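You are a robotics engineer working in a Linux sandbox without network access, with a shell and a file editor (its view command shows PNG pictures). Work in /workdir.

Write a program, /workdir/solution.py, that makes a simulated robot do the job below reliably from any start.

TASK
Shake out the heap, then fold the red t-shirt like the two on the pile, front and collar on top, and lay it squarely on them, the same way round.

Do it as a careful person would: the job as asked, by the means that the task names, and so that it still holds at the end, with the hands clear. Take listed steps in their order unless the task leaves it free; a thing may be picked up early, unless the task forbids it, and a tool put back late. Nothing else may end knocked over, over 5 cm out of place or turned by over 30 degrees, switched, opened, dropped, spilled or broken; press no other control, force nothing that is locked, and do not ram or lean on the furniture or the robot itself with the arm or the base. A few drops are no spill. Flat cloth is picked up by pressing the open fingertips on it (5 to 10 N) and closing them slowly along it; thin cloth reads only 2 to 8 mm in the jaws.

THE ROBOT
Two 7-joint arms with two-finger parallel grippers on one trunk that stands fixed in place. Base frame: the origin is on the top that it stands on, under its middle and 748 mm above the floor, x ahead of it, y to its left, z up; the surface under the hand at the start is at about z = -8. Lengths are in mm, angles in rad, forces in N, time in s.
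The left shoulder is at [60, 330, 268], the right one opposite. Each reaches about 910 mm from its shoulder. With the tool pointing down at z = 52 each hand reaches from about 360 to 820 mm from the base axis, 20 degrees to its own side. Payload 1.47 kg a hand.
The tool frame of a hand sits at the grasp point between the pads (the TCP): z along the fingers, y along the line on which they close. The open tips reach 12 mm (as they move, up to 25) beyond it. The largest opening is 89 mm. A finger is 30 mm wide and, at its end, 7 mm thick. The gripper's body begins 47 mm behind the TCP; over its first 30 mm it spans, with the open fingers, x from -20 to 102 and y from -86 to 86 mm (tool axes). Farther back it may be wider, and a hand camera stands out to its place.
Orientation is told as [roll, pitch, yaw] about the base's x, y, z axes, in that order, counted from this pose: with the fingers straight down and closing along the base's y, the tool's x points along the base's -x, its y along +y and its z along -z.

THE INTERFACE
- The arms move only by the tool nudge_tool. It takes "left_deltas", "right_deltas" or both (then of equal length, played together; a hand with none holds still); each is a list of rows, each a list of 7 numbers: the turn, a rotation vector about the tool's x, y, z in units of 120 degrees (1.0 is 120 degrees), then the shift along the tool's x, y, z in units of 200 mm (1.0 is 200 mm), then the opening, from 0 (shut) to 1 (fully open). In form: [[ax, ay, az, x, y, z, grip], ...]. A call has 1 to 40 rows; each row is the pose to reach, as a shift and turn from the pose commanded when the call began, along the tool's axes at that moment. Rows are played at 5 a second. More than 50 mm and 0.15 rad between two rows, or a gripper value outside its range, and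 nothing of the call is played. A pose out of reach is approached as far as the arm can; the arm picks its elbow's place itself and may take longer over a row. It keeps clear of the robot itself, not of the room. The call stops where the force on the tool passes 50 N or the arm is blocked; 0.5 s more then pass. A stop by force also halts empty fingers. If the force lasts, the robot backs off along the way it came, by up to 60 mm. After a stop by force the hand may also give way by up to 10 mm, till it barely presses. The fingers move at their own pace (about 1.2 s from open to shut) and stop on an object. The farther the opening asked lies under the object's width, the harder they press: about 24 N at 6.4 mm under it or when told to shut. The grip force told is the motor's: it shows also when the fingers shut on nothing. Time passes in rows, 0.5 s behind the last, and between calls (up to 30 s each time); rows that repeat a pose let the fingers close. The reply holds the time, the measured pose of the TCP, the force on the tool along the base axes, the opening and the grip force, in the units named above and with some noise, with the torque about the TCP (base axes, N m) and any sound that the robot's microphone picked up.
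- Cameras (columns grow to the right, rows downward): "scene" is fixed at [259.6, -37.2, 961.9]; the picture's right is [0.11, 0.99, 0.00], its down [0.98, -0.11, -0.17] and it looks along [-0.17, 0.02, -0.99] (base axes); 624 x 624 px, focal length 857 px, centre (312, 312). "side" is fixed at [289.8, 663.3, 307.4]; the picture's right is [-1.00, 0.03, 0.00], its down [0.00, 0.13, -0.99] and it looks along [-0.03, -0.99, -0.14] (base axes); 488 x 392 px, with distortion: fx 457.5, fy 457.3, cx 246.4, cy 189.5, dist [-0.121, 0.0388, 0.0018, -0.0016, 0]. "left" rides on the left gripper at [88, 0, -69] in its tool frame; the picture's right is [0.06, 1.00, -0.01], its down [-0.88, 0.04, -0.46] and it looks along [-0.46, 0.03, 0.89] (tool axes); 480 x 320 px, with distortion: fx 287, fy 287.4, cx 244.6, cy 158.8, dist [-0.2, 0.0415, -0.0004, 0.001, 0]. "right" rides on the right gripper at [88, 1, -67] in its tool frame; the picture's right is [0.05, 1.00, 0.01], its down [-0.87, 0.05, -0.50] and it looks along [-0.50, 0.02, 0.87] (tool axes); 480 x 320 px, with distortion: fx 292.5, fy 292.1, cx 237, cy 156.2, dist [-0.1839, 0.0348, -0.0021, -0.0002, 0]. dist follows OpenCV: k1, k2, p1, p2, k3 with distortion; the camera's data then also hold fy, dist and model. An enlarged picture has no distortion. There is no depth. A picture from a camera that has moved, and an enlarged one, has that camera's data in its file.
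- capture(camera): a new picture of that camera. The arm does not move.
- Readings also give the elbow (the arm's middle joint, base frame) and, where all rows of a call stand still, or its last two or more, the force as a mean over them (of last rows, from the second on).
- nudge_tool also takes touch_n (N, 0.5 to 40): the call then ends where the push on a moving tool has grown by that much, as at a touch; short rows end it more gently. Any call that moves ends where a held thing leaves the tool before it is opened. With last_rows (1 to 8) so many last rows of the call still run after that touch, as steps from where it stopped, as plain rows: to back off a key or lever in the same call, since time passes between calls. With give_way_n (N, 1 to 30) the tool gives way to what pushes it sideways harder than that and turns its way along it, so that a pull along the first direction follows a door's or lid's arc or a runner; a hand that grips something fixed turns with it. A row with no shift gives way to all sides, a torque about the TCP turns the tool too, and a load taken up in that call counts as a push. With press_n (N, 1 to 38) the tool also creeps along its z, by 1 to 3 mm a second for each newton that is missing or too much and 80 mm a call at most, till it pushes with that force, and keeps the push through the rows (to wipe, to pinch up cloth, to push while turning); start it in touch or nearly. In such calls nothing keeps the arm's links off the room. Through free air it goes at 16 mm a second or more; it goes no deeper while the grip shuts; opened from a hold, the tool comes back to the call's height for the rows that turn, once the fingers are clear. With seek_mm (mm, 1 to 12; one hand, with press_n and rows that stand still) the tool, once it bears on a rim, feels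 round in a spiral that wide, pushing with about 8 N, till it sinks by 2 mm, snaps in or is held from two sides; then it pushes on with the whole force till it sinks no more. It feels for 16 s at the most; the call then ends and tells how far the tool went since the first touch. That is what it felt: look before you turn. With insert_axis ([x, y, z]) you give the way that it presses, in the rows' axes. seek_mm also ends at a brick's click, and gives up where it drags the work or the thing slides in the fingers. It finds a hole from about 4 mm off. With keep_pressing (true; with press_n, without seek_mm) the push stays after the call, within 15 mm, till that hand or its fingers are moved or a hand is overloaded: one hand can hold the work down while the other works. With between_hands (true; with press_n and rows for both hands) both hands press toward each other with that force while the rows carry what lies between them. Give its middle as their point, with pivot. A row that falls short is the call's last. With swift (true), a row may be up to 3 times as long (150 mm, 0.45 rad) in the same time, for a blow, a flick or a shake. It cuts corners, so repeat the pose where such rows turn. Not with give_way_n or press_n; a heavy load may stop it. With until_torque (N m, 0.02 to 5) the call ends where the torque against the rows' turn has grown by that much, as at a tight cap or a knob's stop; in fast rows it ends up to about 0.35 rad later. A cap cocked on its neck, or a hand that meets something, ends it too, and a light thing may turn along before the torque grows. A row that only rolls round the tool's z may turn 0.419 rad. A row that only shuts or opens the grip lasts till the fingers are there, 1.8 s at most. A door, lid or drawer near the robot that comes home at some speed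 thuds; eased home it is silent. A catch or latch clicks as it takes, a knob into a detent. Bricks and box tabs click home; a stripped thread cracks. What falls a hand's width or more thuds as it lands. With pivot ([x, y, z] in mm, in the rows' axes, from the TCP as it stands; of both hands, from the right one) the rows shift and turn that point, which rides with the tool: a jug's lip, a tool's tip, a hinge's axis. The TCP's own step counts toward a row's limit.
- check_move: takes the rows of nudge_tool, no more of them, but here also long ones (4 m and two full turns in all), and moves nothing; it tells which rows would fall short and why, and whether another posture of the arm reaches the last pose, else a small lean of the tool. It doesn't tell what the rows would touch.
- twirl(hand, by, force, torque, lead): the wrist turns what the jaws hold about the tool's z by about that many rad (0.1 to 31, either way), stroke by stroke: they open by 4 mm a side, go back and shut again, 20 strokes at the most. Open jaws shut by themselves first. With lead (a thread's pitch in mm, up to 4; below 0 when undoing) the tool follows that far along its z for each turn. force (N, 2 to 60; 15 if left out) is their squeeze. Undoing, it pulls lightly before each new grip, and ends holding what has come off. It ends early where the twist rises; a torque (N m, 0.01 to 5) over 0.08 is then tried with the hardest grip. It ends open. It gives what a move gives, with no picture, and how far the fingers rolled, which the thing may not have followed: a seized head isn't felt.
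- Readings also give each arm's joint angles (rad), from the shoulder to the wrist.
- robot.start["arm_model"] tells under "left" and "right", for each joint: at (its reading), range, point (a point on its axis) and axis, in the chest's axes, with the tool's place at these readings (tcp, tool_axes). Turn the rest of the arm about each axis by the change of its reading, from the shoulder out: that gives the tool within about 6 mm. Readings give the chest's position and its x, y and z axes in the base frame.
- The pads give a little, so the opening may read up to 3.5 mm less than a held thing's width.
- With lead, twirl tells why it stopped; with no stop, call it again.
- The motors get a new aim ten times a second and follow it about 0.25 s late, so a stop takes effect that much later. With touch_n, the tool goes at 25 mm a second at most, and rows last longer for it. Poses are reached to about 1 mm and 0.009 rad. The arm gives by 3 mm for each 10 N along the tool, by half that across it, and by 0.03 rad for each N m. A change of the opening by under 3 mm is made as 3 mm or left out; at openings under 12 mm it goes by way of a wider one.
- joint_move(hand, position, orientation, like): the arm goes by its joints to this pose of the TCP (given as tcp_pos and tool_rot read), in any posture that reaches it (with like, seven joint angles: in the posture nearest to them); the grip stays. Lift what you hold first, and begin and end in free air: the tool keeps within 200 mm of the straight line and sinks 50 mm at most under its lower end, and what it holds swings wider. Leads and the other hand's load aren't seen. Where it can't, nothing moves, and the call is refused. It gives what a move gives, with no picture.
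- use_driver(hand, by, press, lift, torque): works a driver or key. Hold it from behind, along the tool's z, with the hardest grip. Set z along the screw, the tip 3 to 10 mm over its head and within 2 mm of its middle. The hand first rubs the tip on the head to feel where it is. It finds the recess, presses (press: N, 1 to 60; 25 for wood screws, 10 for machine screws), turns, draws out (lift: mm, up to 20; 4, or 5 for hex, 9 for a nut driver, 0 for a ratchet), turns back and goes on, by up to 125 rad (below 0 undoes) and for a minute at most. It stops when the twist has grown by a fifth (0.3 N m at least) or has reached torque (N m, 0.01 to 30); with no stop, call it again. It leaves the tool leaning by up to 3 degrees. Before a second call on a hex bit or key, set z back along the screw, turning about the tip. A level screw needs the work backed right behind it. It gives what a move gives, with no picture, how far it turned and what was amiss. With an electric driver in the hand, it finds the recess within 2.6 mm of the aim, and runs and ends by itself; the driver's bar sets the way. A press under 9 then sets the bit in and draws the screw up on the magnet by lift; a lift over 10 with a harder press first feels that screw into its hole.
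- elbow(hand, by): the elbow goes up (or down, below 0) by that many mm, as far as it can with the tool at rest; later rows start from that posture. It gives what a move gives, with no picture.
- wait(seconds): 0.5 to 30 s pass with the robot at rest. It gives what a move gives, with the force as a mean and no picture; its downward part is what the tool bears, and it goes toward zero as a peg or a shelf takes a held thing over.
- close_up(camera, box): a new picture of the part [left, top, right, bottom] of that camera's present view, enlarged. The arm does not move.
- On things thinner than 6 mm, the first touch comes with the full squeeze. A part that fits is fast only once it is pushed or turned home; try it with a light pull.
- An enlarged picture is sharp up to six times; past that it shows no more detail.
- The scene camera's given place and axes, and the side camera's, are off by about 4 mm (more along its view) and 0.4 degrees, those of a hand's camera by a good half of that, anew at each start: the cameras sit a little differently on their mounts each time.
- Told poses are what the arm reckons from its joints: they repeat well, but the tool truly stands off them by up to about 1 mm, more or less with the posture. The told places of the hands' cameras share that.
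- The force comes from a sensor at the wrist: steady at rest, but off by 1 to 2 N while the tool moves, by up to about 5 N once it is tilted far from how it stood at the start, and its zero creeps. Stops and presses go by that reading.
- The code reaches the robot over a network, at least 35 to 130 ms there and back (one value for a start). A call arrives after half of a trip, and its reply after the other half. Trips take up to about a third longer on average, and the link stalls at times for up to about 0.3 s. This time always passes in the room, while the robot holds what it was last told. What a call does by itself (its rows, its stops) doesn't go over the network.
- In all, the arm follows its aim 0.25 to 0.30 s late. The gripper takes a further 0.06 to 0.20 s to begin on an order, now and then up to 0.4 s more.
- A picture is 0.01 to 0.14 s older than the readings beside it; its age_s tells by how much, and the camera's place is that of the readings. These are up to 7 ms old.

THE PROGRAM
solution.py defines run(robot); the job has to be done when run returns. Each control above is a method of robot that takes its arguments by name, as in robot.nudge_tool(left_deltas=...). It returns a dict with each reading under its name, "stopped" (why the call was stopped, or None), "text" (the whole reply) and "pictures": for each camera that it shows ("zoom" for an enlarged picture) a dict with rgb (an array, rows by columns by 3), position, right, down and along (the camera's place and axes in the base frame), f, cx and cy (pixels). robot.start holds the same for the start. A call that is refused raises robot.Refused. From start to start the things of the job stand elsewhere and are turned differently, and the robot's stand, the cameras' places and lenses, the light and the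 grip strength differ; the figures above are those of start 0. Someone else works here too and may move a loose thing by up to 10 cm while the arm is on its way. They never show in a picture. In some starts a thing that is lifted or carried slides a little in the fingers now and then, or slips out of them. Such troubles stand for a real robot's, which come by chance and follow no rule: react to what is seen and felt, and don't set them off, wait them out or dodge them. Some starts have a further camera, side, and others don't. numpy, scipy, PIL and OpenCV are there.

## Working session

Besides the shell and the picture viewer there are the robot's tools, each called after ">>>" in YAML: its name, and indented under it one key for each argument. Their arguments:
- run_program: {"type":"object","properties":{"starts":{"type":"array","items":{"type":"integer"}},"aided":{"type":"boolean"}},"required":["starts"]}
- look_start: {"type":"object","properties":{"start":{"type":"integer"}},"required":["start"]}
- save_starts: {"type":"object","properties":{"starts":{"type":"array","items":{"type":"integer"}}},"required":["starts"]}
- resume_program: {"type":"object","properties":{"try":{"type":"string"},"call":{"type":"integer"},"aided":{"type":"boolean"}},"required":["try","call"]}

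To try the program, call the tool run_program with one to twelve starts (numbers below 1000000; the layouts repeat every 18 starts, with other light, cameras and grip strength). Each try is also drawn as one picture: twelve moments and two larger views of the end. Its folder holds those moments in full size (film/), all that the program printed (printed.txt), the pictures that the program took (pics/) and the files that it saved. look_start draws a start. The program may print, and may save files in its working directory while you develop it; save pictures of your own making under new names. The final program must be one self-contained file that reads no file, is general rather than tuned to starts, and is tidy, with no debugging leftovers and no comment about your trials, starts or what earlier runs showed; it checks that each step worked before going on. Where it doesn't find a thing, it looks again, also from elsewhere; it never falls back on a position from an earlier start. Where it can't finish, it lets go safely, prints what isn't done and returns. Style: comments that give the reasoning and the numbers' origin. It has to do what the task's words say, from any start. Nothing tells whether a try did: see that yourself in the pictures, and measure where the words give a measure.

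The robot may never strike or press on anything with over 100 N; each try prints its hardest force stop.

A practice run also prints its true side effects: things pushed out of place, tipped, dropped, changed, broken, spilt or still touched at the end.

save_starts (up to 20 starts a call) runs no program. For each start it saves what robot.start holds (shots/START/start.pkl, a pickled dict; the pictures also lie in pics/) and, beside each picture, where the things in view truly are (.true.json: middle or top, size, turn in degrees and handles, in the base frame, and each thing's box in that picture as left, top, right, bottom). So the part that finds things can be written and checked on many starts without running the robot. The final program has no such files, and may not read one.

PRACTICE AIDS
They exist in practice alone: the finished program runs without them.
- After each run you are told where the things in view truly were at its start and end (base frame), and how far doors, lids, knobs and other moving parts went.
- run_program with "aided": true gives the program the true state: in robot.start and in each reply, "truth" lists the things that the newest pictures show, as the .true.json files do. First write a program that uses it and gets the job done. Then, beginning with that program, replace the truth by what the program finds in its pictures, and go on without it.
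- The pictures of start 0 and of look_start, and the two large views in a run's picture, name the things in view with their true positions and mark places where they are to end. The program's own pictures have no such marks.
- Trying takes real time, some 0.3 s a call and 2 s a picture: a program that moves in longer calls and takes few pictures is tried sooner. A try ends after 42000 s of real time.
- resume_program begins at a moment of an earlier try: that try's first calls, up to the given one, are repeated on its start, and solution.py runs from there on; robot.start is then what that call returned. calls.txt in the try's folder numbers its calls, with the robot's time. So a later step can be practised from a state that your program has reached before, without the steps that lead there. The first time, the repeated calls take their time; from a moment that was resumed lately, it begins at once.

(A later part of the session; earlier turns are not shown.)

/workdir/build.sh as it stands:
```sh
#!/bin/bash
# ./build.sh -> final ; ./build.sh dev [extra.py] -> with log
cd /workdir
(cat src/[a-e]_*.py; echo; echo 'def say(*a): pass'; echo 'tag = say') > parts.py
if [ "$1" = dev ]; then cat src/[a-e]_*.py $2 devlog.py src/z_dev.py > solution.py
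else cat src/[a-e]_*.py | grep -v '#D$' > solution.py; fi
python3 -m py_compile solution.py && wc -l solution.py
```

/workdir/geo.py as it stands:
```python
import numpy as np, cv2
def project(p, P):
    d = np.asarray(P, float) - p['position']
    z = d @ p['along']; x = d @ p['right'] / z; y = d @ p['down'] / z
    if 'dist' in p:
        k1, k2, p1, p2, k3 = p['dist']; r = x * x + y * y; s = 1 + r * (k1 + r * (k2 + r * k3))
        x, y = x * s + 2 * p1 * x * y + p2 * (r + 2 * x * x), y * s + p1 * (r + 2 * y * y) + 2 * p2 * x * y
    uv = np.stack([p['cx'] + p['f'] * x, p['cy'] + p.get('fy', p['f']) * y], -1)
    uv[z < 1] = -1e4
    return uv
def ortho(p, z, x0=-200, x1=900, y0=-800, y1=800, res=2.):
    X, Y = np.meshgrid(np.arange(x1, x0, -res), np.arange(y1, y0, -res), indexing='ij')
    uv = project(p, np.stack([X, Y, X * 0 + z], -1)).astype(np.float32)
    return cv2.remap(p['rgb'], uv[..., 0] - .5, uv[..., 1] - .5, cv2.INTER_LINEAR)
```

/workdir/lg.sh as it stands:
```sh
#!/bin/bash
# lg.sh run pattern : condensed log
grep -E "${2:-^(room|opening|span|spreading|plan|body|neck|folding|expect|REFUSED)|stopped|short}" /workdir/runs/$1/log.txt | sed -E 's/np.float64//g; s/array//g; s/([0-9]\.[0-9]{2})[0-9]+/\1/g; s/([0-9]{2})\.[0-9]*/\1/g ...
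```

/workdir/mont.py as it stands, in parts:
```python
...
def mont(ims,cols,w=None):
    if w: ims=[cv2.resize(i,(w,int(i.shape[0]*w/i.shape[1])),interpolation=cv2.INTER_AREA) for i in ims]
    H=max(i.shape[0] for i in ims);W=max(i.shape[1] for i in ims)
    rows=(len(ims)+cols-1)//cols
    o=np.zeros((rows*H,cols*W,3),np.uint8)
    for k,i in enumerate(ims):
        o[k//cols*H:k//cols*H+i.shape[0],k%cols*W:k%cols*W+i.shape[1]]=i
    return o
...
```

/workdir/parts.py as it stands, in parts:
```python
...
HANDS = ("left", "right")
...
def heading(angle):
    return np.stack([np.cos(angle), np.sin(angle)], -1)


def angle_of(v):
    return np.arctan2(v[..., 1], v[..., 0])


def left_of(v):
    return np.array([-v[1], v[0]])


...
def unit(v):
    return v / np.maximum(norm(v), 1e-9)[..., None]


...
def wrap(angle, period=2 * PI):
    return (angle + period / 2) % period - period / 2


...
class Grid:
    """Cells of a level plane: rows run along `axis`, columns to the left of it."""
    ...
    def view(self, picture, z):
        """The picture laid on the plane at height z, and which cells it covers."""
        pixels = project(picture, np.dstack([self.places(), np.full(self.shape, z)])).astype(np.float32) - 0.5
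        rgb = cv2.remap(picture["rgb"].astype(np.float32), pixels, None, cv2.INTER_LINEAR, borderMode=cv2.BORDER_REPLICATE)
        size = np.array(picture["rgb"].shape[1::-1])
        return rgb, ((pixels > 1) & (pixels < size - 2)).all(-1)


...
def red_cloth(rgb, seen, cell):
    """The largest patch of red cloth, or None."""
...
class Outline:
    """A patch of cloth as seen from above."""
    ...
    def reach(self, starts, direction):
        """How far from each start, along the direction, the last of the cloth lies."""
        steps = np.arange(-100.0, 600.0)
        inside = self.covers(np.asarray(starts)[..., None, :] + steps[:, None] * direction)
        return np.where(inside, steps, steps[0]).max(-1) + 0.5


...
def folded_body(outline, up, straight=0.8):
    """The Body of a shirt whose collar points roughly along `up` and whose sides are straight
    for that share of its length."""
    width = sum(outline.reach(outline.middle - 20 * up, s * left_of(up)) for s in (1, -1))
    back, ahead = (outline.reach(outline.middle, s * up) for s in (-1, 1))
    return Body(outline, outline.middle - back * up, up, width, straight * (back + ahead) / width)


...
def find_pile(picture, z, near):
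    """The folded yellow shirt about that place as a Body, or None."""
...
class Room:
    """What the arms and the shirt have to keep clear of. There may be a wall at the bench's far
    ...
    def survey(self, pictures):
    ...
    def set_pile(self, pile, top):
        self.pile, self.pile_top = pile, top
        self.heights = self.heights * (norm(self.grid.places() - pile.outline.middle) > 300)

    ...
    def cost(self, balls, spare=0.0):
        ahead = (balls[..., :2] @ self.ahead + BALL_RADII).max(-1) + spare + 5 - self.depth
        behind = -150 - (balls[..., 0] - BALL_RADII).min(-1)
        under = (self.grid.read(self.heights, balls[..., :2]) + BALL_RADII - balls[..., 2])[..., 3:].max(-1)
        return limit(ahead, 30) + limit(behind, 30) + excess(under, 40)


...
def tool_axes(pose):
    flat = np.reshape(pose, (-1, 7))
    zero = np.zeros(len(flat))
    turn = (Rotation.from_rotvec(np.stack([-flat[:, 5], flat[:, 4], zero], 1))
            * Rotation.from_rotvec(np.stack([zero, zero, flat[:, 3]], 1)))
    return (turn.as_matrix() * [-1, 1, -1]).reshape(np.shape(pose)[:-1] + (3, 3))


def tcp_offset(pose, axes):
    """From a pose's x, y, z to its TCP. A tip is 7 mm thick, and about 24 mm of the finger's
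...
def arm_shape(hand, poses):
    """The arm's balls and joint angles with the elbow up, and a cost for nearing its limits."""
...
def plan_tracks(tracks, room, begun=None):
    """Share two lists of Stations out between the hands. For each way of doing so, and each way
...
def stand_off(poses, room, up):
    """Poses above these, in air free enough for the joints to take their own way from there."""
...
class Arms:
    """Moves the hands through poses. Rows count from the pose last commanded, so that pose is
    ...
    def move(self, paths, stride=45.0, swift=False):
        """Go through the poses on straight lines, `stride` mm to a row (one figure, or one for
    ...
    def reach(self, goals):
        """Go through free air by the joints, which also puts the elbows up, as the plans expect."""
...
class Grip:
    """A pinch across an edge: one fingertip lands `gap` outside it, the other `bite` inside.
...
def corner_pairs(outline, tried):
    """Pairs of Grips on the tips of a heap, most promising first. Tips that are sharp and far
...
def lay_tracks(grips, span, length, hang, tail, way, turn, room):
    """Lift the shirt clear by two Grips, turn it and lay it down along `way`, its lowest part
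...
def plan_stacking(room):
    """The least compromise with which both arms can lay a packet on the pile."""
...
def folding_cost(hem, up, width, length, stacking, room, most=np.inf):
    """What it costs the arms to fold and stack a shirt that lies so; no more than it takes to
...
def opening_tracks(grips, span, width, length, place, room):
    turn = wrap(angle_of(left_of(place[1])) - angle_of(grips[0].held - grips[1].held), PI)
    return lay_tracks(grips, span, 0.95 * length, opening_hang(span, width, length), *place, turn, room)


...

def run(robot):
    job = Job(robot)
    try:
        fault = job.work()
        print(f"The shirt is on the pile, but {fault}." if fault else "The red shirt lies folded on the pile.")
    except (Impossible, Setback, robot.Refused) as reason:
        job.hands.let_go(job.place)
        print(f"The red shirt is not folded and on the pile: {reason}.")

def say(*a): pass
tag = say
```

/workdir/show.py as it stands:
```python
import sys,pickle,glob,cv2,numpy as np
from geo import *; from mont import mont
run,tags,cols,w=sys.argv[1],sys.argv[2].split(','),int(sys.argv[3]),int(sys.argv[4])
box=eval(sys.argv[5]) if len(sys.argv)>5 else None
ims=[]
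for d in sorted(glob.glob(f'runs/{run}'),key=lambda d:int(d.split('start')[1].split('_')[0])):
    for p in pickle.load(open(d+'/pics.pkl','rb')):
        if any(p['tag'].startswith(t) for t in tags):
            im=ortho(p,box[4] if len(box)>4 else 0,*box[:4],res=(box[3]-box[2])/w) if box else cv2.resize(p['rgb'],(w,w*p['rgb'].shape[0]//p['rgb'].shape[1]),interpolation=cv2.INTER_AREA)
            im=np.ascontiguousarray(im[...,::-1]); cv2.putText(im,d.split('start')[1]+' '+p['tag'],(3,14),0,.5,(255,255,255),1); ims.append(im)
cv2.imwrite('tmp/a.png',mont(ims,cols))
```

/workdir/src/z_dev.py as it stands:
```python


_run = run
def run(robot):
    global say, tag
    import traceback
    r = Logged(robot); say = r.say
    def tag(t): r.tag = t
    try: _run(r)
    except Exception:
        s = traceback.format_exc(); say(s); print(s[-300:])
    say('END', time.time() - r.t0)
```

View /workdir/tmp/a.png

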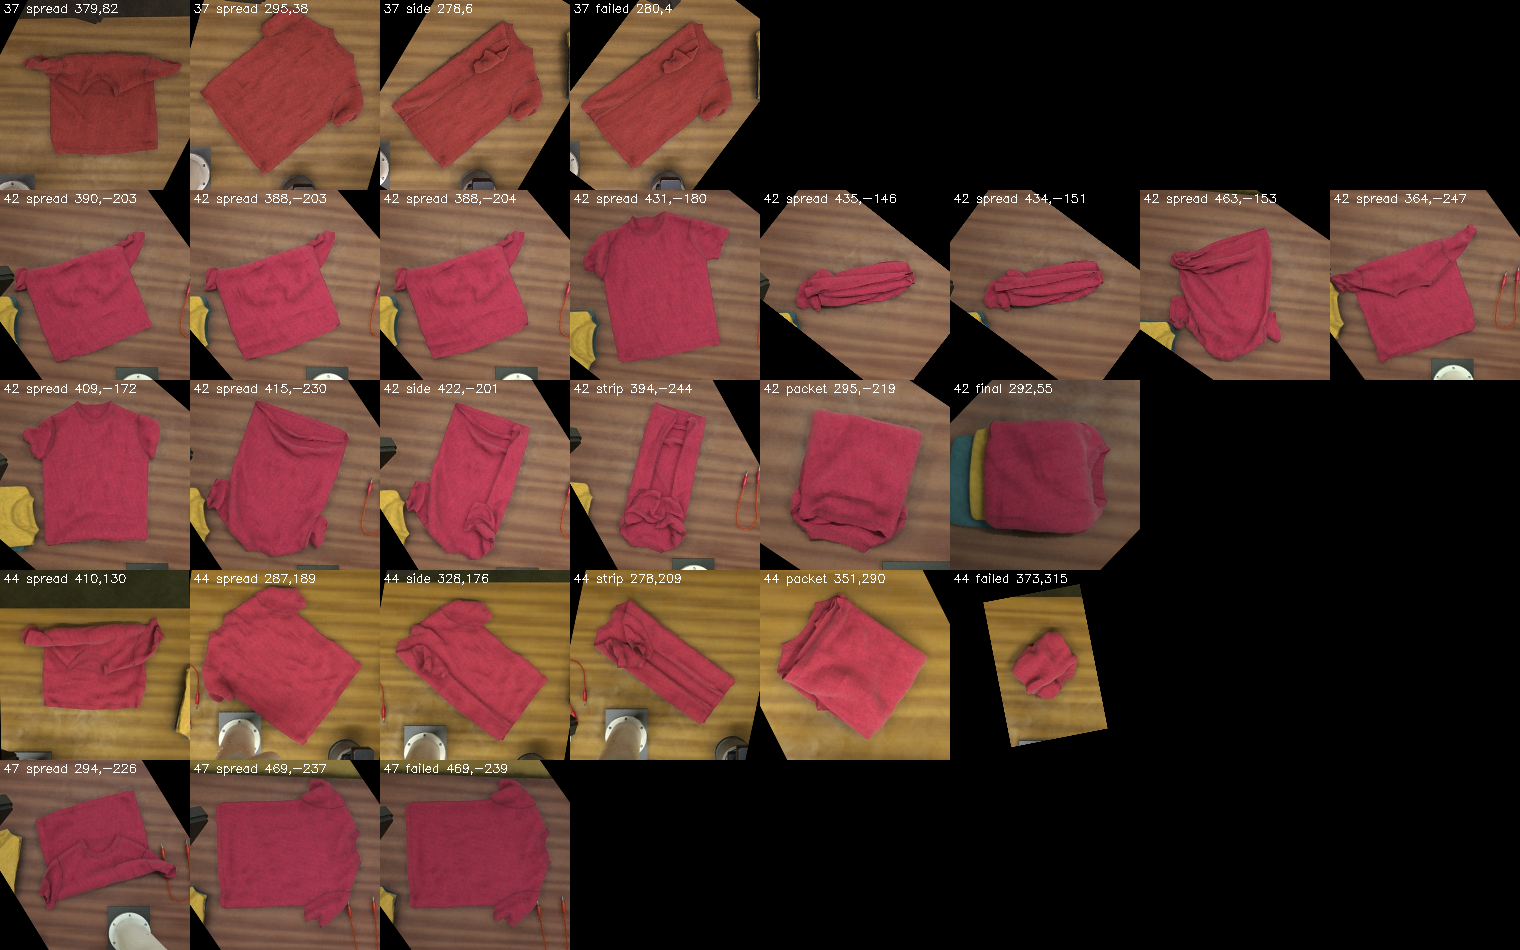

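```bash
cd /workdir && ./lg.sh 014_start45 '^(room|opening|span|spreading|plan|folding|REFUSED)|blocked|limit|short' 400 | sed -E 's/stopped in row|the arm was blocked|on something outside; the commanded p.{0,4}//g' | head -22 | cut -c1-250; echo; grep -h -o -E "(left|right) hand [a-z][^|]*" runs/014_*/log.txt | grep short | sed -E 's/[0-9.]+/N/g' | cut -c1-150| sort | uniq -c; grep -h REFUSED runs/014_*/log.txt | cut -d' ' -f2,4- | sort | uniq -c; grep -h "^span" runs/014_*/log.txt | awk '{printf "%d ",$2}'; echo; grep -h "^drift" runs/014_*/log.txt | sort | uniq -c | sort -rn | head -12;  grep -h "^pile drift" runs/014_*/log.txt | tr '\n' ' '; ./lg.sh 014_start42 'pinch<lay_by|^opening|^spreading|^room' | grep -v -E "approach|capture|check" | head -12
```

```text
room -2.48 624 pile [ 174 -128] 99 177 218 30 stacking 34 69,-69,0,0,22
opening 19 [170,204],[ 0.98,-0.17] 176
plan 5 {'left': [[247,291,-2.48,2.93,0.44,-0.1,42],[488,359,3.52,2.3,0.0,0.0,0.0]],'right': [[326,98,-2.48,3.53,0.0,0.0,42],[416,-49,3.52,2.91,0.0,0.0,0.0]]}
span 406
[643s t=78] follow<travel<lay<shake_out<spread<work  9 left hand:  upper arm l [172 408 458] F[0.0,-0.4,0.1] w2.8 el[-113 413 496] j7 -0.6 | r [165 11 458] F[-0.1,1.1,-0.2] w6.4 el[ -2 -357 558] j7 1.1
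opening 18 [170,204],[ 0.98,-0.17] 371
plan 4 {'left': [[274,379,-2.48,3.02,0.3,-0.04,42],[488,359,3.52,2.83,0.0,0.0,0.0]],'right': [[275,-27,-2.48,3.01,0.0,-0.0,42],[416,-49,3.52,2.82,0.0,0.0,0.0]]}
span 414
[1169s t=118] follow<travel<lay<shake_out<spread<work  11 left hand:  forearm  l [172 421 456] F[-0.2,-1.0,0.1] w3.6 el[-106 329 515] j7 -0.6 | r [107 4 454] F[-0.9,1.9,0.0] w4.0 el[ 6 -378 557] j7 1.6
opening 17 [170,204],[ 0.98,-0.17] 396
plan 2 {'left': [[334,358,-2.48,2.85,0.14,-0.04,42],[488,359,3.52,2.82,0.0,0.0,0.0]],'right': [[272,-68,-2.48,3.13,0.0,-0.0,42],[416,-49,3.52,3.1,0.0,0.0,0.0]]}
span 445
[1686s t=159] follow<travel<lay<shake_out<spread<work  12 left hand:  forearm  l [165 436 457] F[0.0,-0.7,0.0] w4.0 el[-105 334 516] j7 -0.7 | r [ 80 -9 455] F[-0.9,1.2,0.0] w4.0 el[ -14 -390 550] j7 1.3
opening 16 [196,248],[ 0.94,-0.34] 411
plan 3 {'left': [[355,355,-2.48,5.9,-0.0,0.0,42],[537,345,3.52,5.73,-0.1,0.17,0.0]],'right': [[270,-83,-2.48,3.03,0.0,-0.0,42],[395,-44,3.52,2.86,0.0,0.0,0.0]]}
span 449
spreading False 119 [191,55],[0.64,0.77]
plan 13 {'left': [[275,404,-2.48,1.12,0.13,0.27,33],[92,161,3.52,2.44,0.56,-0.33,0.0]],'right': [[158,142,-2.48,4.26,-0.0,-0.0,32],[319,-17,3.52,5.59,0.0,0.0,0.0]]}
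[2450s t=265] follow<lay<lay_by_hem<spread<work  12 left hand:  forearm  l [262 336 275] F[0.5,0.1,-0.2] w2.0 el[-114 216 481] j7 -0.9 | r [464 155 272] F[-0.6,0.4,0.6] w1.6 el[ 121 -258 550] j7 -1.4
[2464s t=267] let_go<spread<work  3 left hand:  upper arm l [262 324 275] F[0.2,0.0,0.1] w2.0 el[-116 246 493] j7 -0.7 | r [450 143 272] F[-0.5,0.3,0.4] w1.6 el[ 110 -270 555] j7 -1.4
opening 21 [170,204],[ 0.98,-0.17] 344
plan 7 {'left': [[262,464,-2.48,4.29,0.12,0.27,42],[488,359,3.52,3.39,0.0,0.0,0.0]],'right': [[513,183,-2.48,6.57,-0.14,-0.04,42],[416,-49,3.52,5.67,0.0,0.0,0.0]]}

     12 right hand out of reach, approached as far as the arm can: row N (row N: the arm is stretched; short by N mm and N rad)
      4 joint_move it found no way there; nothing moved
386 496 398 400 413 404 409 276 445 392 419 392 406 414 445 449 405 413 441 446 420 354 405 429 388 386 445 381 
     73 drift [0. 0.]
     35 drift [ 0. -0.]
     33 drift [-0.  0.]
     26 drift [-0. -0.]
      1 drift [ 12. -18.]
pile drift [-0.  0.] pile drift [0. 0.] pile drift [0. 0.] pile drift [-0. -0.] pile drift [ 0. -0.] pile drift [0. 0.] pile drift [ 0. -0.] pile drift [-0.  0.] pile drift [0. 0.] pile drift [-0. -0.] pile drift [-0. -0.] pile drift [-0.  0.] pile drift [0. 0.] pile drift [0. 0.] pile drift [-0. -0.] pile drift [ 0. -0.] room -3.79 724 pile [266 141] -91 176 218 24 stacking 13 69,-69,0,0,50
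opening 17 [ 186,-268],[0.94,0.34] 177
spreading False 97 [ 218,-197],[0.98,0.17]
[852s t=116] pinch<lay_by_hem<spread<work | l [166 -94 25] F[-0.1,-0.1,0.3] w31 el[105 207 535] j7 0.2 | r [ 270 -368 27] F[-0.7,-0.1,-0.4] w32 el[ 72 -336 565] j7 0.4
[893s t=118] pinch<lay_by_hem<spread<work | l [176 -91 23] F[-1.9,-0.8,7.5] w3.5 el[108 208 535] j7 0.2 | r [ 283 -362 26] F[-0.7,-0.5,9.6] w0.0 el[ 81 -338 565] j7 0.4
spreading False 96 [ 218,-197],[0.98,0.17]
[983s t=165] pinch<lay_by_hem<spread<work | l [170 -90 25] F[0.1,-0.4,-0.2] w32 el[ 96 207 537] j7 0.1 | r [ 273 -367 27] F[-0.6,-0.1,-0.2] w34 el[ 76 -338 565] j7 0.4
[1030s t=167] pinch<lay_by_hem<spread<work | l [182 -87 23] F[-1.8,-1.0,7.0] w2.7 el[ 99 207 536] j7 0.1 | r [ 286 -360 25] F[-1.2,-0.3,7.3] w0.0 el[ 84 -339 565] j7 0.4
spreading False 96 [ 218,-197],[0.98,0.17]
[1111s t=210] pinch<lay_by_hem<spread<work | l [173 -88 25] F[0.0,-0.5,0.0] w34 el[106 211 537] j7 0.2 | r [ 274 -362 27] F[-0.6,-0.1,-0.3] w36 el[ 42 -328 565] j7 0.6
[1155s t=212] pinch<lay_by_hem<spread<work | l [186 -85 23] F[-1.4,-1.2,5.5] w2.4 el[110 211 536] j7 0.1 | r [ 288 -357 25] F[-1.8,-1.5,8.4] w1.9 el[ 55 -331 566] j7 0.6
spreading True 248 [ 643,-237],[-0.98,0.17]
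```

```bash
cd /workdir && ls runs/014_start45/film | tr '\n' ' '; python3 - <<'EOF'
import pickle,numpy as np,cv2,glob
from parts import *; from mont import mont
RO=pickle.load(open('tmp/rooms.pkl','rb'))
print({n:(round(float(np.degrees(angle_of(r.ahead)))),int(r.depth)) for n,r in RO.items()})
ims=[]
for s in (45,47):
    i=cv2.imread(f'runs/014_start{s}/film.png'); print(i.shape); ims.append(i[-int(i.shape[1]*.38):])
cv2.imwrite('tmp/a.png',mont(ims,1,1300))
EOF
```

```text
00_0s.png 01_25s.png 02_66s.png 03_90s.png 04_119s.png 05_152s.png 06_207s.png 07_272s.png 08_342s.png 09_430s.png 10_572s.png 11_686s.png {0: (6, 663), 1: (1, 616), 2: (-3, 727), 3: (2, 740), 4: (1, 724), 5: (-6, 727), 6: (-6, 751), 7: (4, 715), 8: (0, 584), 10: (6, 567), 11: (-2, 720), 12: (4, 751), 13: (-1, 668), 14: (-7, 708), 15: (2, 652), 16: (2, 696), 17: (4, 663), 9: (-2, 624)}
(1000, 1280, 3)
(1000, 1280, 3)
```

View /workdir/tmp/a.png

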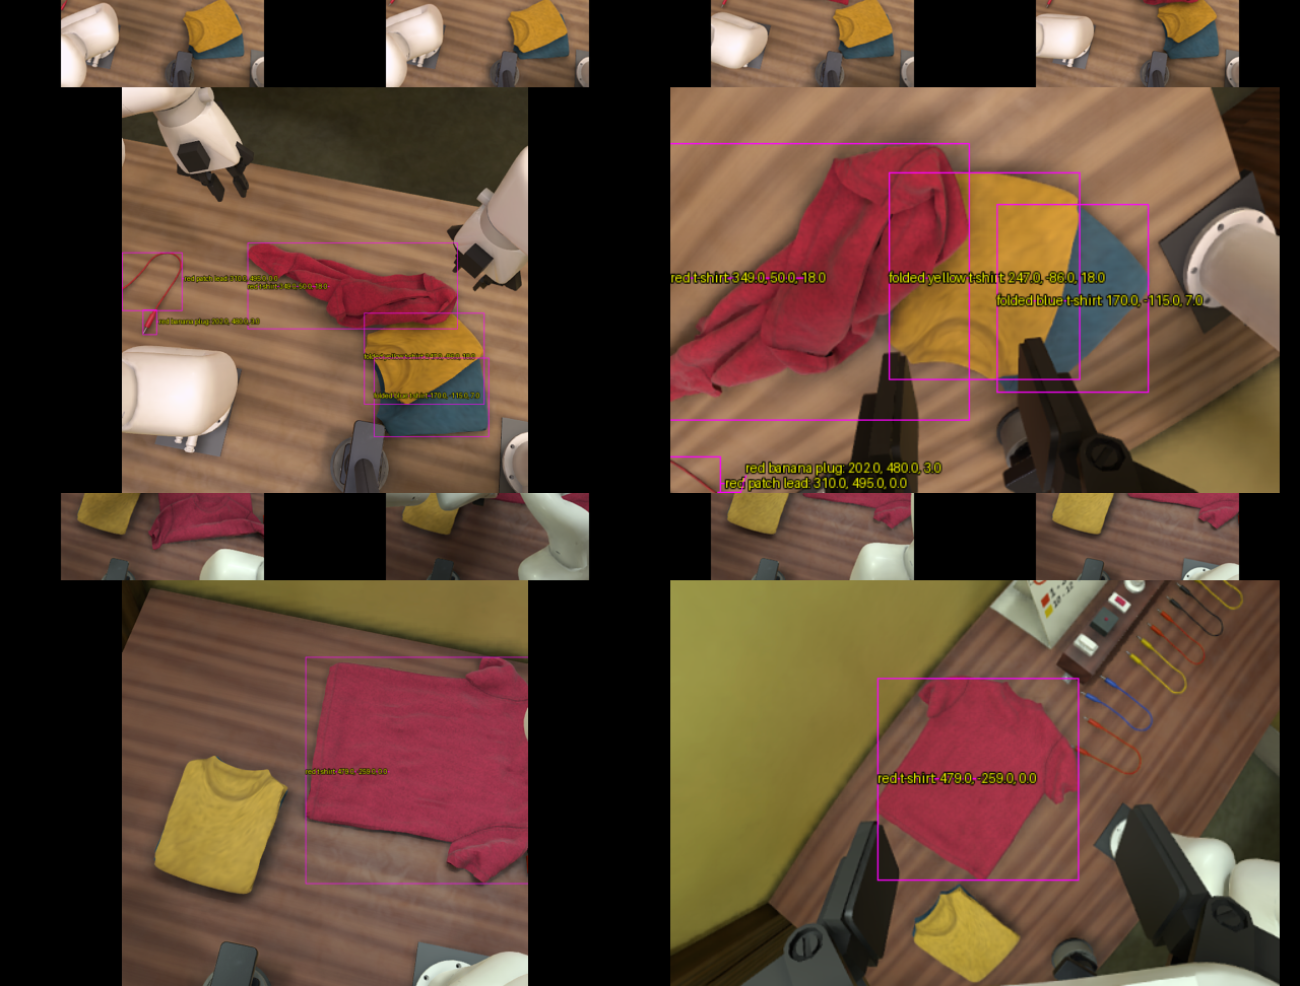

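```bash
cd /workdir && cat > rooms.py <<'EOF'
# rebuild Room objects from logged runs -> tmp/rooms.pkl (by layout)
import pickle,glob,sys,numpy as np
from parts import *; from data import ZT,PILES
def room_of(d):
    n=int(d.split('start')[1].split('_')[0])%18; P=pickle.load(open(d+'/pics.pkl','rb')); r=Room(); r.survey([p for p in P if 'overviews' in p['who']][:3])
    p=[p for p in P if p['who'].startswith('enlarge<pile')][0]; r.set_pile(find_pile(p,ZT[n]+27,PILES[n]),ZT[n]+35); r.level=ZT[n]
    S=[p for p in P if p['who'].startswith('enlarge<shirt')]
    return r,S
def outline_of(p,z):
    ray=p['along']+(240-p['cx'])/p['f']*p['right']+(160-p['cy'])/p['f']*p['down']; c=p['position']+ray*(z-p['position'][2])/ray[2]
    g=Grid(c[:2],350); return Outline(g,red_cloth(*g.view(p,z),1.))
EOF
python3 - <<'EOF'
from rooms import *
np.set_printoptions(precision=2,suppress=True,linewidth=200)
r,S=room_of('runs/014_start45'); o=outline_of(S[0],2); G=corner_pairs(o,[])[0]
c,plan=next(plan_tracks(opening_tracks(G,406,319,430,(np.array([170,204.]),heading(np.radians(-10))),r),r)); print(c)
p=plan['left']
for k in range(2,7):
    for s in (0,.33,.66):
        q=p[k]*(1-s)+p[k+1]*s; b,j,c=arm_shape('left',q); print(k,q[:6],b[11].round(),j,round(float(c),1),round(float(r.cost(b)),1))
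print(pickle.load(open('shots/0/start.pkl','rb'))['arm_model']['left']['range'])
EOF
```

```text
5.115737871275394
2 [236.6  264.03 445.7    2.92   0.35   0.2 ] [-46. 330. 546.] [ 0.   -0.54 -0.    1.8   0.25  2.22 -0.09] 0.0 0.0
2 [220.05 298.25 445.7    2.92   0.3    0.25] [-65. 306. 537.] [-0.19 -0.62 -0.    1.85  0.25  2.24 -0.28] 0.0 0.9
2 [203.5  332.47 445.7    2.92   0.25   0.3 ] [-67. 273. 531.] [-0.42 -0.66 -0.    1.87  0.23  2.28 -0.51] 0.0 1.2
3 [186.45 367.73 445.7    2.92   0.2    0.35] [-50. 241. 530.] [-0.68 -0.67 -0.    1.87  0.21  2.31 -0.77] 0.1 0.0
3 [169.11 383.82 439.76   2.71   0.2    0.35] [-45. 228. 527.] [-0.77 -0.69 -0.    1.9   0.16  2.31 -1.1 ] 0.1 0.0
3 [151.77 399.92 433.82   2.5    0.2    0.35] [-36. 216. 526.] [-0.87 -0.7  -0.    1.92  0.11  2.31 -1.44] 0.2 0.0
4 [133.9  416.5  427.7    2.29   0.2    0.35] [-25. 207. 525.] [-0.97 -0.7  -0.    1.94  0.05  2.3  -1.78] 0.1 0.0
4 [160.7  411.77 381.3    2.29   0.24   0.42] [-30. 220. 530.] [-0.88 -0.67 -0.    2.08  0.1   2.21 -1.68] 0.0 0.0
4 [187.49 407.05 334.89   2.29   0.28   0.49] [-25. 240. 539.] [-0.81 -0.61 -0.    2.2   0.15  2.1  -1.62] 0.0 0.0
5 [215.1  402.18 287.08   2.29   0.33   0.56] [ -8. 266. 551.] [-0.75 -0.5  -0.    2.28  0.19  1.98 -1.58] 0.0 0.0
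5 [226.47 400.17 278.83   2.29   0.28   0.49] [-22. 261. 546.] [-0.7  -0.54 -0.    2.32  0.19  1.9  -1.54] 0.0 0.0
5 [237.85 398.17 270.58   2.29   0.24   0.42] [-36. 257. 540.] [-0.65 -0.59 -0.    2.36  0.19  1.82 -1.49] 0.0 0.0
6 [249.57 396.1  262.08   2.29   0.2    0.35] [-51. 256. 534.] [-0.59 -0.64 -0.    2.41  0.18  1.73 -1.43] 0.0 0.0
6 [324.28 382.93 182.59   2.29   0.17   0.29] [-11. 301. 556.] [-0.39 -0.44 -0.    2.5   0.21  1.35 -1.31] 0.0 0.0
6 [398.98 369.76 103.1    2.29   0.13   0.23] [ 74. 333. 565.] [-0.24 -0.13  0.    2.47  0.23  1.   -1.23] 0.0 0.0
[[-3.05433, 3.05433], [-2.02458, 2.05949], [-3.05433, 3.05433], [-0.05236, 3.15905], [-3.05433, 3.05433], [-1.65806, 3.10669], [-3.05433, 3.05433]]
```

```bash
cd /workdir && cat fk.py; python3 - <<'EOF'
from rooms import *
PL=[]
for s,op,sp in ((45,((170,204),-10),((191,55),50)),(44,((188,150),0),((162,45),50)),(37,((187,0),0),((181,205),-50)),(40,((529,-135),190),((620,-217),170))):
    r,S=room_of(f'runs/014_start{s}'); o=outline_of(S[0],2); G=corner_pairs(o,[])[0]; st=plan_stacking(r)[1]
    tail,way=np.array(op[0],float),heading(np.radians(op[1])); hem,up=np.array(sp[0],float),heading(np.radians(sp[1]))
    T=[opening_tracks(G,406,319,430,(tail,way),r)]
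    G=[Grip(tail+k*143*left_of(way),-way,24,8) for k in (1,-1)]
    T.append(lay_tracks(G,289,410,410,hem+435*up,-up,wrap(angle_of(-up)-G[0].jaw),r))
    import parts; old=parts.best_cost; parts.best_cost=lambda t,r:(T.append(t),0)[1]; folding_cost(hem,up,320,430,st,r); parts.best_cost=old
    for t in T:
        p=next(plan_tracks(t,r))[1]
        for q in p.values(): q[:,2]=np.maximum(q[:,2],100); q[:,6]=88.8
        PL.append({h:q.round(3).tolist() for h,q in p.items()})
open('tmp/x.py','w').write('PL='+repr(PL)+'''
def run(robot):
    import pickle
    room=Room(); room.depth=740; A=Arms(robot,room); out=[]
    for i,p in enumerate(PL):
        p={h:np.array(q) for h,q in p.items()}
        try:
            A.reach(stand_off({h:q[0] for h,q in p.items()},room,40)); out.append((i,-1,dict(A.pose),dict(A.reading)))
            for k in range(len(p['left'])):
                A.move({h:[q[k]] for h,q in p.items()},36); out.append((i,k,dict(A.pose),dict(A.reading)))
            for h in HANDS:
                try: A.reading=robot.elbow(hand=h,by=100); out.append((i,99,dict(A.pose),dict(A.reading)))
                except robot.Refused: pass
            A.move({h:[q] for h,q in stand_off(A.pose,room,50).items()})
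        except Setback as e: say('SETBACK',i,e)
    pickle.dump((robot.start['arm_model'],out),open('out.pkl','wb'))
''')
EOF
./build.sh dev tmp/x.py
```

```text
import numpy as np
from scipy.spatial.transform import Rotation
def fk(m,q):
    P=np.array(m['point']+[m['tcp']])+[0,0,268]; A=np.array(m['axis']); A/=np.linalg.norm(A,axis=1)[:,None]; T=np.array(m['tool_axes'])
    for i in range(7):
        R=Rotation.from_rotvec(A[i]*(q[i]-m['at'][i])).as_matrix()
        P[i+1:]=(P[i+1:]-P[i])@R.T+P[i]; A[i+1:]=A[i+1:]@R.T; T=T@R.T
    return P,A,T
1544 solution.py
```

>>> run_program:
  starts: [48]
  aided: true

```text
start 48: the program ran to its end; ended at 528 s after 334 calls; force stops 0; side effects: none; picture: runs/015_start48/film.png
truly, at the start (base frame, mm): red t-shirt middle [386.0, -13.0, 25.0], its own corners (two of the hem, then the upper outer ends) [[308.0, -27.0, -6.0], [379.0, -10.0, -6.0], [447.0, -105.0, -6.0], [323.0, 57.0, -6.0]], the middle of its top edge [472.0, -26.0, -2.0], 21% lying open; folded yellow t-shirt middle [376.0, 313.0, 23.0]; red banana plug middle [460.0, -278.0, -1.0], turned -84.0 degrees; folded blue t-shirt middle [376.0, 321.0, 3.0]; red banana plug middle [471.0, -330.0, -1.0], turned -75.0 degrees; red patch lead middle [369.0, -322.0, -4.0]; blue banana plug middle [467.0, -447.0, -1.0], turned -114.0 degrees; blue patch lead middle [371.0, -445.0, -4.0]
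truly, at the end (base frame, mm): red t-shirt middle [386.0, -13.0, 25.0], its own corners (two of the hem, then the upper outer ends) [[308.0, -27.0, -6.0], [379.0, -10.0, -6.0], [447.0, -105.0, -6.0], [323.0, 57.0, -6.0]], the middle of its top edge [472.0, -26.0, -2.0], 21% lying open; red patch lead middle [369.0, -322.0, -4.0]; red banana plug middle [460.0, -278.0, -1.0], turned -84.0 degrees; red banana plug middle [471.0, -330.0, -1.0], turned -75.0 degrees; blue patch lead middle [371.0, -445.0, -4.0]; blue banana plug middle [467.0, -447.0, -1.0], turned -114.0 degrees; folded yellow t-shirt middle [376.0, 313.0, 23.0]; blue banana plug middle [464.0, -497.0, -1.0], turned -102.0 degrees; folded blue t-shirt middle [376.0, 321.0, 3.0]
```

```bash
cd /workdir && grep -E "SETB|REFU|END" runs/015_start48/log.txt | cut -c1-140 | sort | uniq -c; cat > an2.py <<'EOF'
from parts import *; from fk import fk; import pickle
np.set_printoptions(precision=2,suppress=True,linewidth=200)
M,O=pickle.load(open('runs/015_start48/out.pkl','rb'))
def jac(m,q):
    P,A,T=fk(m,q); return P,T,np.vstack([np.cross(A,P[7]-P[:7]).T/1000,A.T])
def sim(h,q,a,b,W=np.ones(7),pull=None,n=10):
    q=np.array(q,float)
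    for s in np.linspace(0,1,n+1)[1:]:
        p=a+(b-a)*s; ax=tool_axes(p); t=p[:3]+tcp_offset(p,ax)
        for it in range(2):
            P,T,J=jac(M[h],q); e=np.r_[(t-P[7])/1000,Rotation.from_matrix(ax@T).as_rotvec()]
            Ji=W[:,None]*np.linalg.pinv(J*W); q+=Ji@e
    return q
if __name__=='__main__':
  R=[]
  for (i,k,p0,r0),(j,l,p1,r1) in zip(O,O[1:]):
    if i!=j: continue
    for h in HANDS:
        q0,q1=np.array(r0[h+'_joint angles']),np.array(r1[h+'_joint angles']); b,jm,_=arm_shape(h,p1[h])
        q=sim(h,q0,p0[h],p1[h]); n=np.linalg.svd(jac(M[h],q1)[2])[2][-1]; n*=np.sign(n[2])
        R.append((i,l,h,q0,q1,q,n,r1['t']-r0['t']))
        if i in(0,1) and h=='left' : print(i,l,q1,'sim err %.2f'%((q1-q)@n),np.round(r1[h+'_elbow']),b[11].round(),round(r1['t']-r0['t'],1))
  pickle.dump(R,open('tmp/R.pkl','wb')); print(np.percentile([abs((r[4]-r[5])@r[6]) for r in R if r[1]<99],[50,90,99,100]))
EOF
python3 an2.py
```

```text
      1 END 395.19120168685913
      1 REFUSED joint_move reach it found no way there; nothing moved
      1 SETBACK 16 an arm fell short
      1 SETBACK 2 stopped in row 1 (left hand): the arm was blocked (arm near the other arm); the commanded pose is now the measured one
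0 0 [ 0.22 -0.38 -0.01  2.75 -0.01  1.23 -0.01] sim err 0.00 [  1. 344. 559.] [  0. 343. 559.] 1.0
0 1 [ 0.24 -0.55 -0.03  2.78  0.07  1.3  -0.04] sim err 0.00 [-46. 358. 545.] [-47. 353. 545.] 1.0
0 2 [ 0.24 -0.56 -0.12  1.82  0.21  2.19  0.02] sim err 0.01 [-48. 363. 543.] [-49. 332. 545.] 2.6
0 3 [ 0.23 -0.81 -0.38  1.89  0.09  2.23 -0.19] sim err -0.03 [-110.  389.  505.] [-51. 241. 529.] 1.4
0 4 [ 0.47 -1.06 -0.5   1.92 -0.07  2.33 -0.66] sim err 0.01 [-135.  458.  452.] [-26. 206. 525.] 2.4
0 5 [ 0.57 -1.01 -0.85  2.27 -0.1   1.98 -0.74] sim err -0.00 [-112.  486.  454.] [-13. 262. 548.] 1.7
0 6 [ 0.55 -1.02 -0.73  2.4  -0.24  1.77 -0.72] sim err 0.01 [-117.  479.  456.] [-55. 255. 532.] 1.2
0 7 [ 1.69 -0.28 -1.8   2.27 -0.13  0.93 -0.86] sim err 0.11 [122. 414. 547.] [131. 340. 557.] 2.5
0 8 [ 1.82 -0.2  -1.86  2.33 -0.28  0.78 -0.7 ] sim err 0.01 [127. 388. 552.] [129. 334. 558.] 1.0
0 9 [ 1.76 -0.15 -1.81  2.4  -0.27  0.52 -0.69] sim err 0.02 [121. 376. 556.] [123. 332. 559.] 1.1
0 10 [ 1.85 -0.2  -1.89  2.36 -0.34  0.54 -0.64] sim err 0.00 [128. 388. 552.] [130. 332. 557.] 0.9
0 99 [ 1.85 -0.2  -1.89  2.36 -0.34  0.54 -0.64] sim err 0.00 [128. 387. 552.] [130. 332. 557.] 0.9
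0 99 [ 1.85 -0.2  -1.89  2.36 -0.34  0.54 -0.64] sim err 0.00 [128. 387. 552.] [130. 332. 557.] 0.9
1 0 [-0.6  -0.89 -0.02  3.06  0.3   1.31 -2.48] sim err -0.02 [-100.  222.  494.] [-95. 215. 495.] 1.2
1 1 [-0.5  -0.51  0.32  2.71  0.27  1.33 -2.11] sim err 0.01 [-20. 268. 548.] [-31. 315. 551.] 1.4
1 2 [-0.52 -0.22  0.39  1.51  0.06  2.02 -1.86] sim err -0.02 [ 57. 305. 565.] [ 55. 330. 566.] 2.6
1 3 [-0.51 -0.42  0.32  1.75  0.14  1.8  -1.93] sim err -0.01 [  2. 279. 556.] [ -4. 328. 559.] 1.2
1 4 [-0.68 -0.41  0.24  1.78  0.1   1.76 -1.67] sim err 0.01 [ 13. 276. 557.] [ -1. 309. 559.] 2.6
1 5 [-0.8  -0.34  0.22  1.76  0.08  1.72 -1.27] sim err -0.03 [ 33. 286. 561.] [ 20. 309. 562.] 2.1
1 6 [-0.81 -0.48  0.24  1.92  0.11  1.68 -1.28] sim err 0.04 [  8. 257. 552.] [-14. 294. 554.] 2.1
1 7 [-0.79 -0.6   0.36  2.06 -0.    1.67 -1.19] sim err -0.01 [-15. 229. 538.] [-44. 305. 546.] 1.0
1 8 [-0.25 -1.3   1.3   2.6   0.73  1.93 -0.49] sim err 0.01 [-197.  211.  360.] [ 44. 367. 563.] 4.0
1 9 [-0.36 -1.16  1.24  2.66  0.83  1.94 -0.61] sim err 0.00 [-167.  191.  400.] [ 29. 375. 561.] 2.0
1 10 [-0.3  -1.18  1.26  2.62  0.91  1.99 -0.52] sim err 0.00 [-178.  204.  394.] [ 41. 367. 563.] 1.0
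1 11 [-0.29 -1.18  1.27  2.61  0.92  2.   -0.49] sim err -0.00 [-180.  206.  394.] [ 44. 364. 563.] 0.8
1 99 [-0.1  -0.78  1.17  2.65  0.78  1.69 -0.26] sim err -0.61 [-125.  263.  491.] [ 44. 364. 563.] 1.2
1 99 [-0.1  -0.78  1.17  2.65  0.78  1.69 -0.26] sim err 0.00 [-125.  262.  491.] [ 44. 364. 563.] 0.9
[0.01 0.03 0.11 1.5 ]
```

```bash
cd /workdir
cat > tr.py <<'EOF'
# truth of hem corners / sleeve ends / neck in the body's frame at strip, packet, final
import sys; from rooms import *
np.set_printoptions(precision=0,suppress=True,linewidth=200)
for d in sorted(glob.glob('runs/'+sys.argv[1])):
    P=[p for p in pickle.load(open(d+'/pics.pkl','rb')) if p['who'].startswith('enlarge<shirt')]; zt=ZT[int(d.split('start')[1].split('_')[0])%18]; s=d[-3:]
    for t,z in (('strip',7),('packet',12),('final',45)):
        p=[p for p in P if p['tag'].startswith(t)]
        if not p: continue
        p=p[-1]; T=p['truth']['red t-shirt']; o=outline_of(p,zt+z); n=np.array(T['neck']); b=folded_body(o,unit(n[:2]-o.middle))
        f=lambda c:'(%d,%d)'%((c[:2]-b.hem)@b.up,(c[:2]-b.hem)@b.across)
        s+=f" | {t} {b.width:.0f}x{b.length:.0f} hem "+''.join(f(np.array(c)) for c in T['own_corners'][:2])+' neck'+f(n)
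    print(s)
EOF
python3 tr.py '014_*'; for k in shake_out lay_by_hem 'turn_over<fold_side' 'turn_over<fold_hem' stack; do echo -n "$k: "; grep -h "\] pinch<$k" runs/014_*/log.txt | grep -o ' w[0-9.]*' | tr -d ' w' | awk '$1<20' | sort -n | tr '\n' ' '; echo; done; for s in 36 38 41 43 48 53; do ./lg.sh 014_start$s '^plan' | tail -2; done
```

```text
t36 | strip 179x438 hem (8,-21)(5,31) neck(425,-13) | packet 176x226 hem (195,-15)(201,35) neck(213,-8) | final 180x236 hem (175,27)(178,-56) neck(231,10)
t37
t38 | strip 177x440 hem (8,-23)(11,30) neck(426,-20) | packet 178x224 hem (200,-12)(197,37) neck(208,-17) | final 180x232 hem (191,46)(149,-42) neck(230,10)
t40 | strip 175x432 hem (13,-35)(12,42) neck(421,17) | packet 178x224 hem (190,-24)(200,30) neck(214,13) | final 185x222 hem (175,53)(181,-45) neck(215,-21)
t41 | strip 169x430 hem (12,-25)(2,24) neck(421,8) | packet 171x220 hem (193,-12)(196,29) neck(212,9) | final 172x224 hem (179,37)(177,-30) neck(223,-4)
t42 | strip 179x438 hem (11,-8)(31,26) neck(430,-7) | packet 194x230 hem (185,-20)(164,28) neck(224,-9) | final 193x218 hem (165,51)(144,-53) neck(224,0)
t43 | strip 174x436 hem (3,-22)(11,39) neck(420,-12) | packet 177x228 hem (203,-4)(173,43) neck(211,-11) | final 186x236 hem (178,56)(167,-59) neck(231,-2)
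t44 | strip 177x434 hem (3,-30)(5,33) neck(420,-6) | packet 181x228 hem (202,-28)(197,33) neck(212,-8)
t45
t47
t48 | strip 185x438 hem (3,-32)(12,36) neck(426,-5) | packet 186x228 hem (209,-34)(198,34) neck(216,-6) | final 201x238 hem (185,99)(171,-49) neck(228,-11)
t53 | strip 174x438 hem (14,-15)(8,36) neck(427,-6) | packet 190x232 hem (197,-27)(212,72) neck(218,-20) | final 198x236 hem (170,43)(182,-92) neck(225,16)
shake_out: 2.3 2.4 2.8 2.8 2.9 3.2 3.2 3.2 3.2 3.3 3.5 3.5 3.5 3.6 3.6 3.6 3.6 3.6 3.6 3.8 3.8 4.0 4.0 4.0 4.0 4.0 4.0 4.0 4.1 4.3 4.3 4.3 4.4 4.4 4.4 4.4 4.4 4.4 4.4 4.4 4.4 4.8 4.8 4.8 4.9 4.9 5.0 5.1 5.1 5.2 5.2 5.2 5.9 6.4 6.4 7.2 
lay_by_hem: 0.0 0.0 1.6 1.9 1.9 1.9 2.0 2.0 2.0 2.0 2.4 2.4 2.7 2.7 2.8 2.9 2.9 2.9 2.9 3.1 3.2 3.2 3.2 3.2 3.2 3.2 3.2 3.3 3.3 3.5 3.5 3.8 4.0 4.1 4.3 5.2 
turn_over<fold_side: 1.9 2.3 2.3 2.3 2.4 2.4 2.4 2.6 2.7 2.8 2.8 2.8 2.9 2.9 3.1 3.2 3.2 3.2 3.2 3.2 3.2 3.5 3.5 3.6 3.6 3.6 4.0 4.0 4.0 4.0 4.0 4.3 4.4 4.5 4.5 4.8 4.9 5.3 
turn_over<fold_hem: 2.4 3.2 3.2 3.2 3.2 3.5 3.5 3.5 3.6 3.6 3.6 3.8 4.0 4.0 4.1 4.3 4.4 5.9 
stack: 6.4 6.5 6.6 6.7 6.7 6.8 6.8 6.9 7.2 7.2 7.2 7.3 7.3 7.3 7.6 7.6 7.9 8.0 
plan 9 {'left': [[378,142,-5.23,-0.34,-0.28,0.1,37],[256,-206,12,-0.34,-0.1,-0.17,0.0]],'right': [[503,98,-5.23,2.81,-0.0,0.0,37],[381,-250,12,2.81,-0.0,-0.65,0.0]]}
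plan 42 {'left': [[302,-58,-2.23,2.79,-0.14,0.05,47],[200,351,35,2.61,0.56,0.32,0.0]],'right': [[435,-103,-2.23,2.79,0.28,-0.1,49],[321,281,35,2.61,-0.0,-0.65,0.0]]}
plan 12 {'left': [[587,-81,-5.35,4.04,0.19,0.24,36],[288,154,12,4.04,0.33,0.56,0.0]],'right': [[502,-181,-5.35,4.04,-0.09,-0.12,37],[211,49,12,4.04,-0.35,0.2,0.0]]}
plan 25 {'left': [[420,65,-2.35,4.06,0.18,0.24,48],[240,515,42,4.89,-0.2,0.35,0.0]],'right': [[336,-47,-2.35,4.06,-0.09,-0.12,48],[264,376,42,4.89,-0.0,-0.4,0.0]]}
plan 17 {'left': [[552,-143,1.77,4.03,0.19,0.23,38],[272,84,19,4.03,0.33,0.56,0.0]],'right': [[475,-241,1.77,4.03,-0.19,-0.23,37],[191,-9.99,19,4.03,-0.2,0.0,0.0]]}
plan 10 {'left': [[397,2.08,4.77,4.05,0.18,0.24,48],[398,419,45,4.17,-0.2,0.35,0.0]],'right': [[312,-108,4.77,4.05,-0.09,-0.12,47],[326,300,45,4.17,-0.35,-0.2,0.0]]}
plan 18 {'left': [[569,-151,-0.45,4.05,0.18,0.24,36],[267,81,17,4.05,0.33,0.56,0.0]],'right': [[482,-246,-0.45,4.05,-0.18,-0.24,37],[198,-26,17,4.05,-0.2,0.0,0.0]]}
plan 28 {'left': [[397,-7.15,2.55,4.07,0.0,0.0,47],[225,374,42,4.8,0.0,0.9,0.0]],'right': [[323,-126,2.55,0.93,-0.09,-0.12,48],[237,235,42,1.66,-0.0,-0.4,0.0]]}
plan 11 {'left': [[567,153,-4.79,2.14,-0.08,0.13,37],[253,-47,13,2.14,-0.4,0.0,0.0]],'right': [[638,34,-4.79,2.14,0.16,-0.25,36],[331,-162,13,2.14,-0.0,-0.4,0.0]]}
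plan 18 {'left': [[388,40,-1.79,5.29,-0.16,0.25,47],[281,327,37,5.38,0.35,-0.2,0.0]],'right': [[466,-76,-1.79,2.15,-0.0,0.0,48],[368,217,37,2.24,-0.0,-0.4,0.0]]}
plan 31 {'left': [[585,-103,-5.69,4.69,0.0,0.15,36],[209,-96,12,4.69,0.0,0.4,0.0]],'right': [[580,-231,-5.69,1.55,0.0,0.0,38],[211,-224,12,1.55,0.2,0.35,0.0]]}
plan 17 {'left': [[370,-105,-2.69,4.68,0.01,0.3,47],[377,339,42,3.61,0.33,0.56,0.0]],'right': [[362,-244,-2.69,4.68,-0.0,-0.15,48],[252,276,42,3.61,0.0,0.0,0.0]]}
```

```bash
cd /workdir && python3 show.py '014_start[345][368]' hang 4 380
```

```text
(no output)
```

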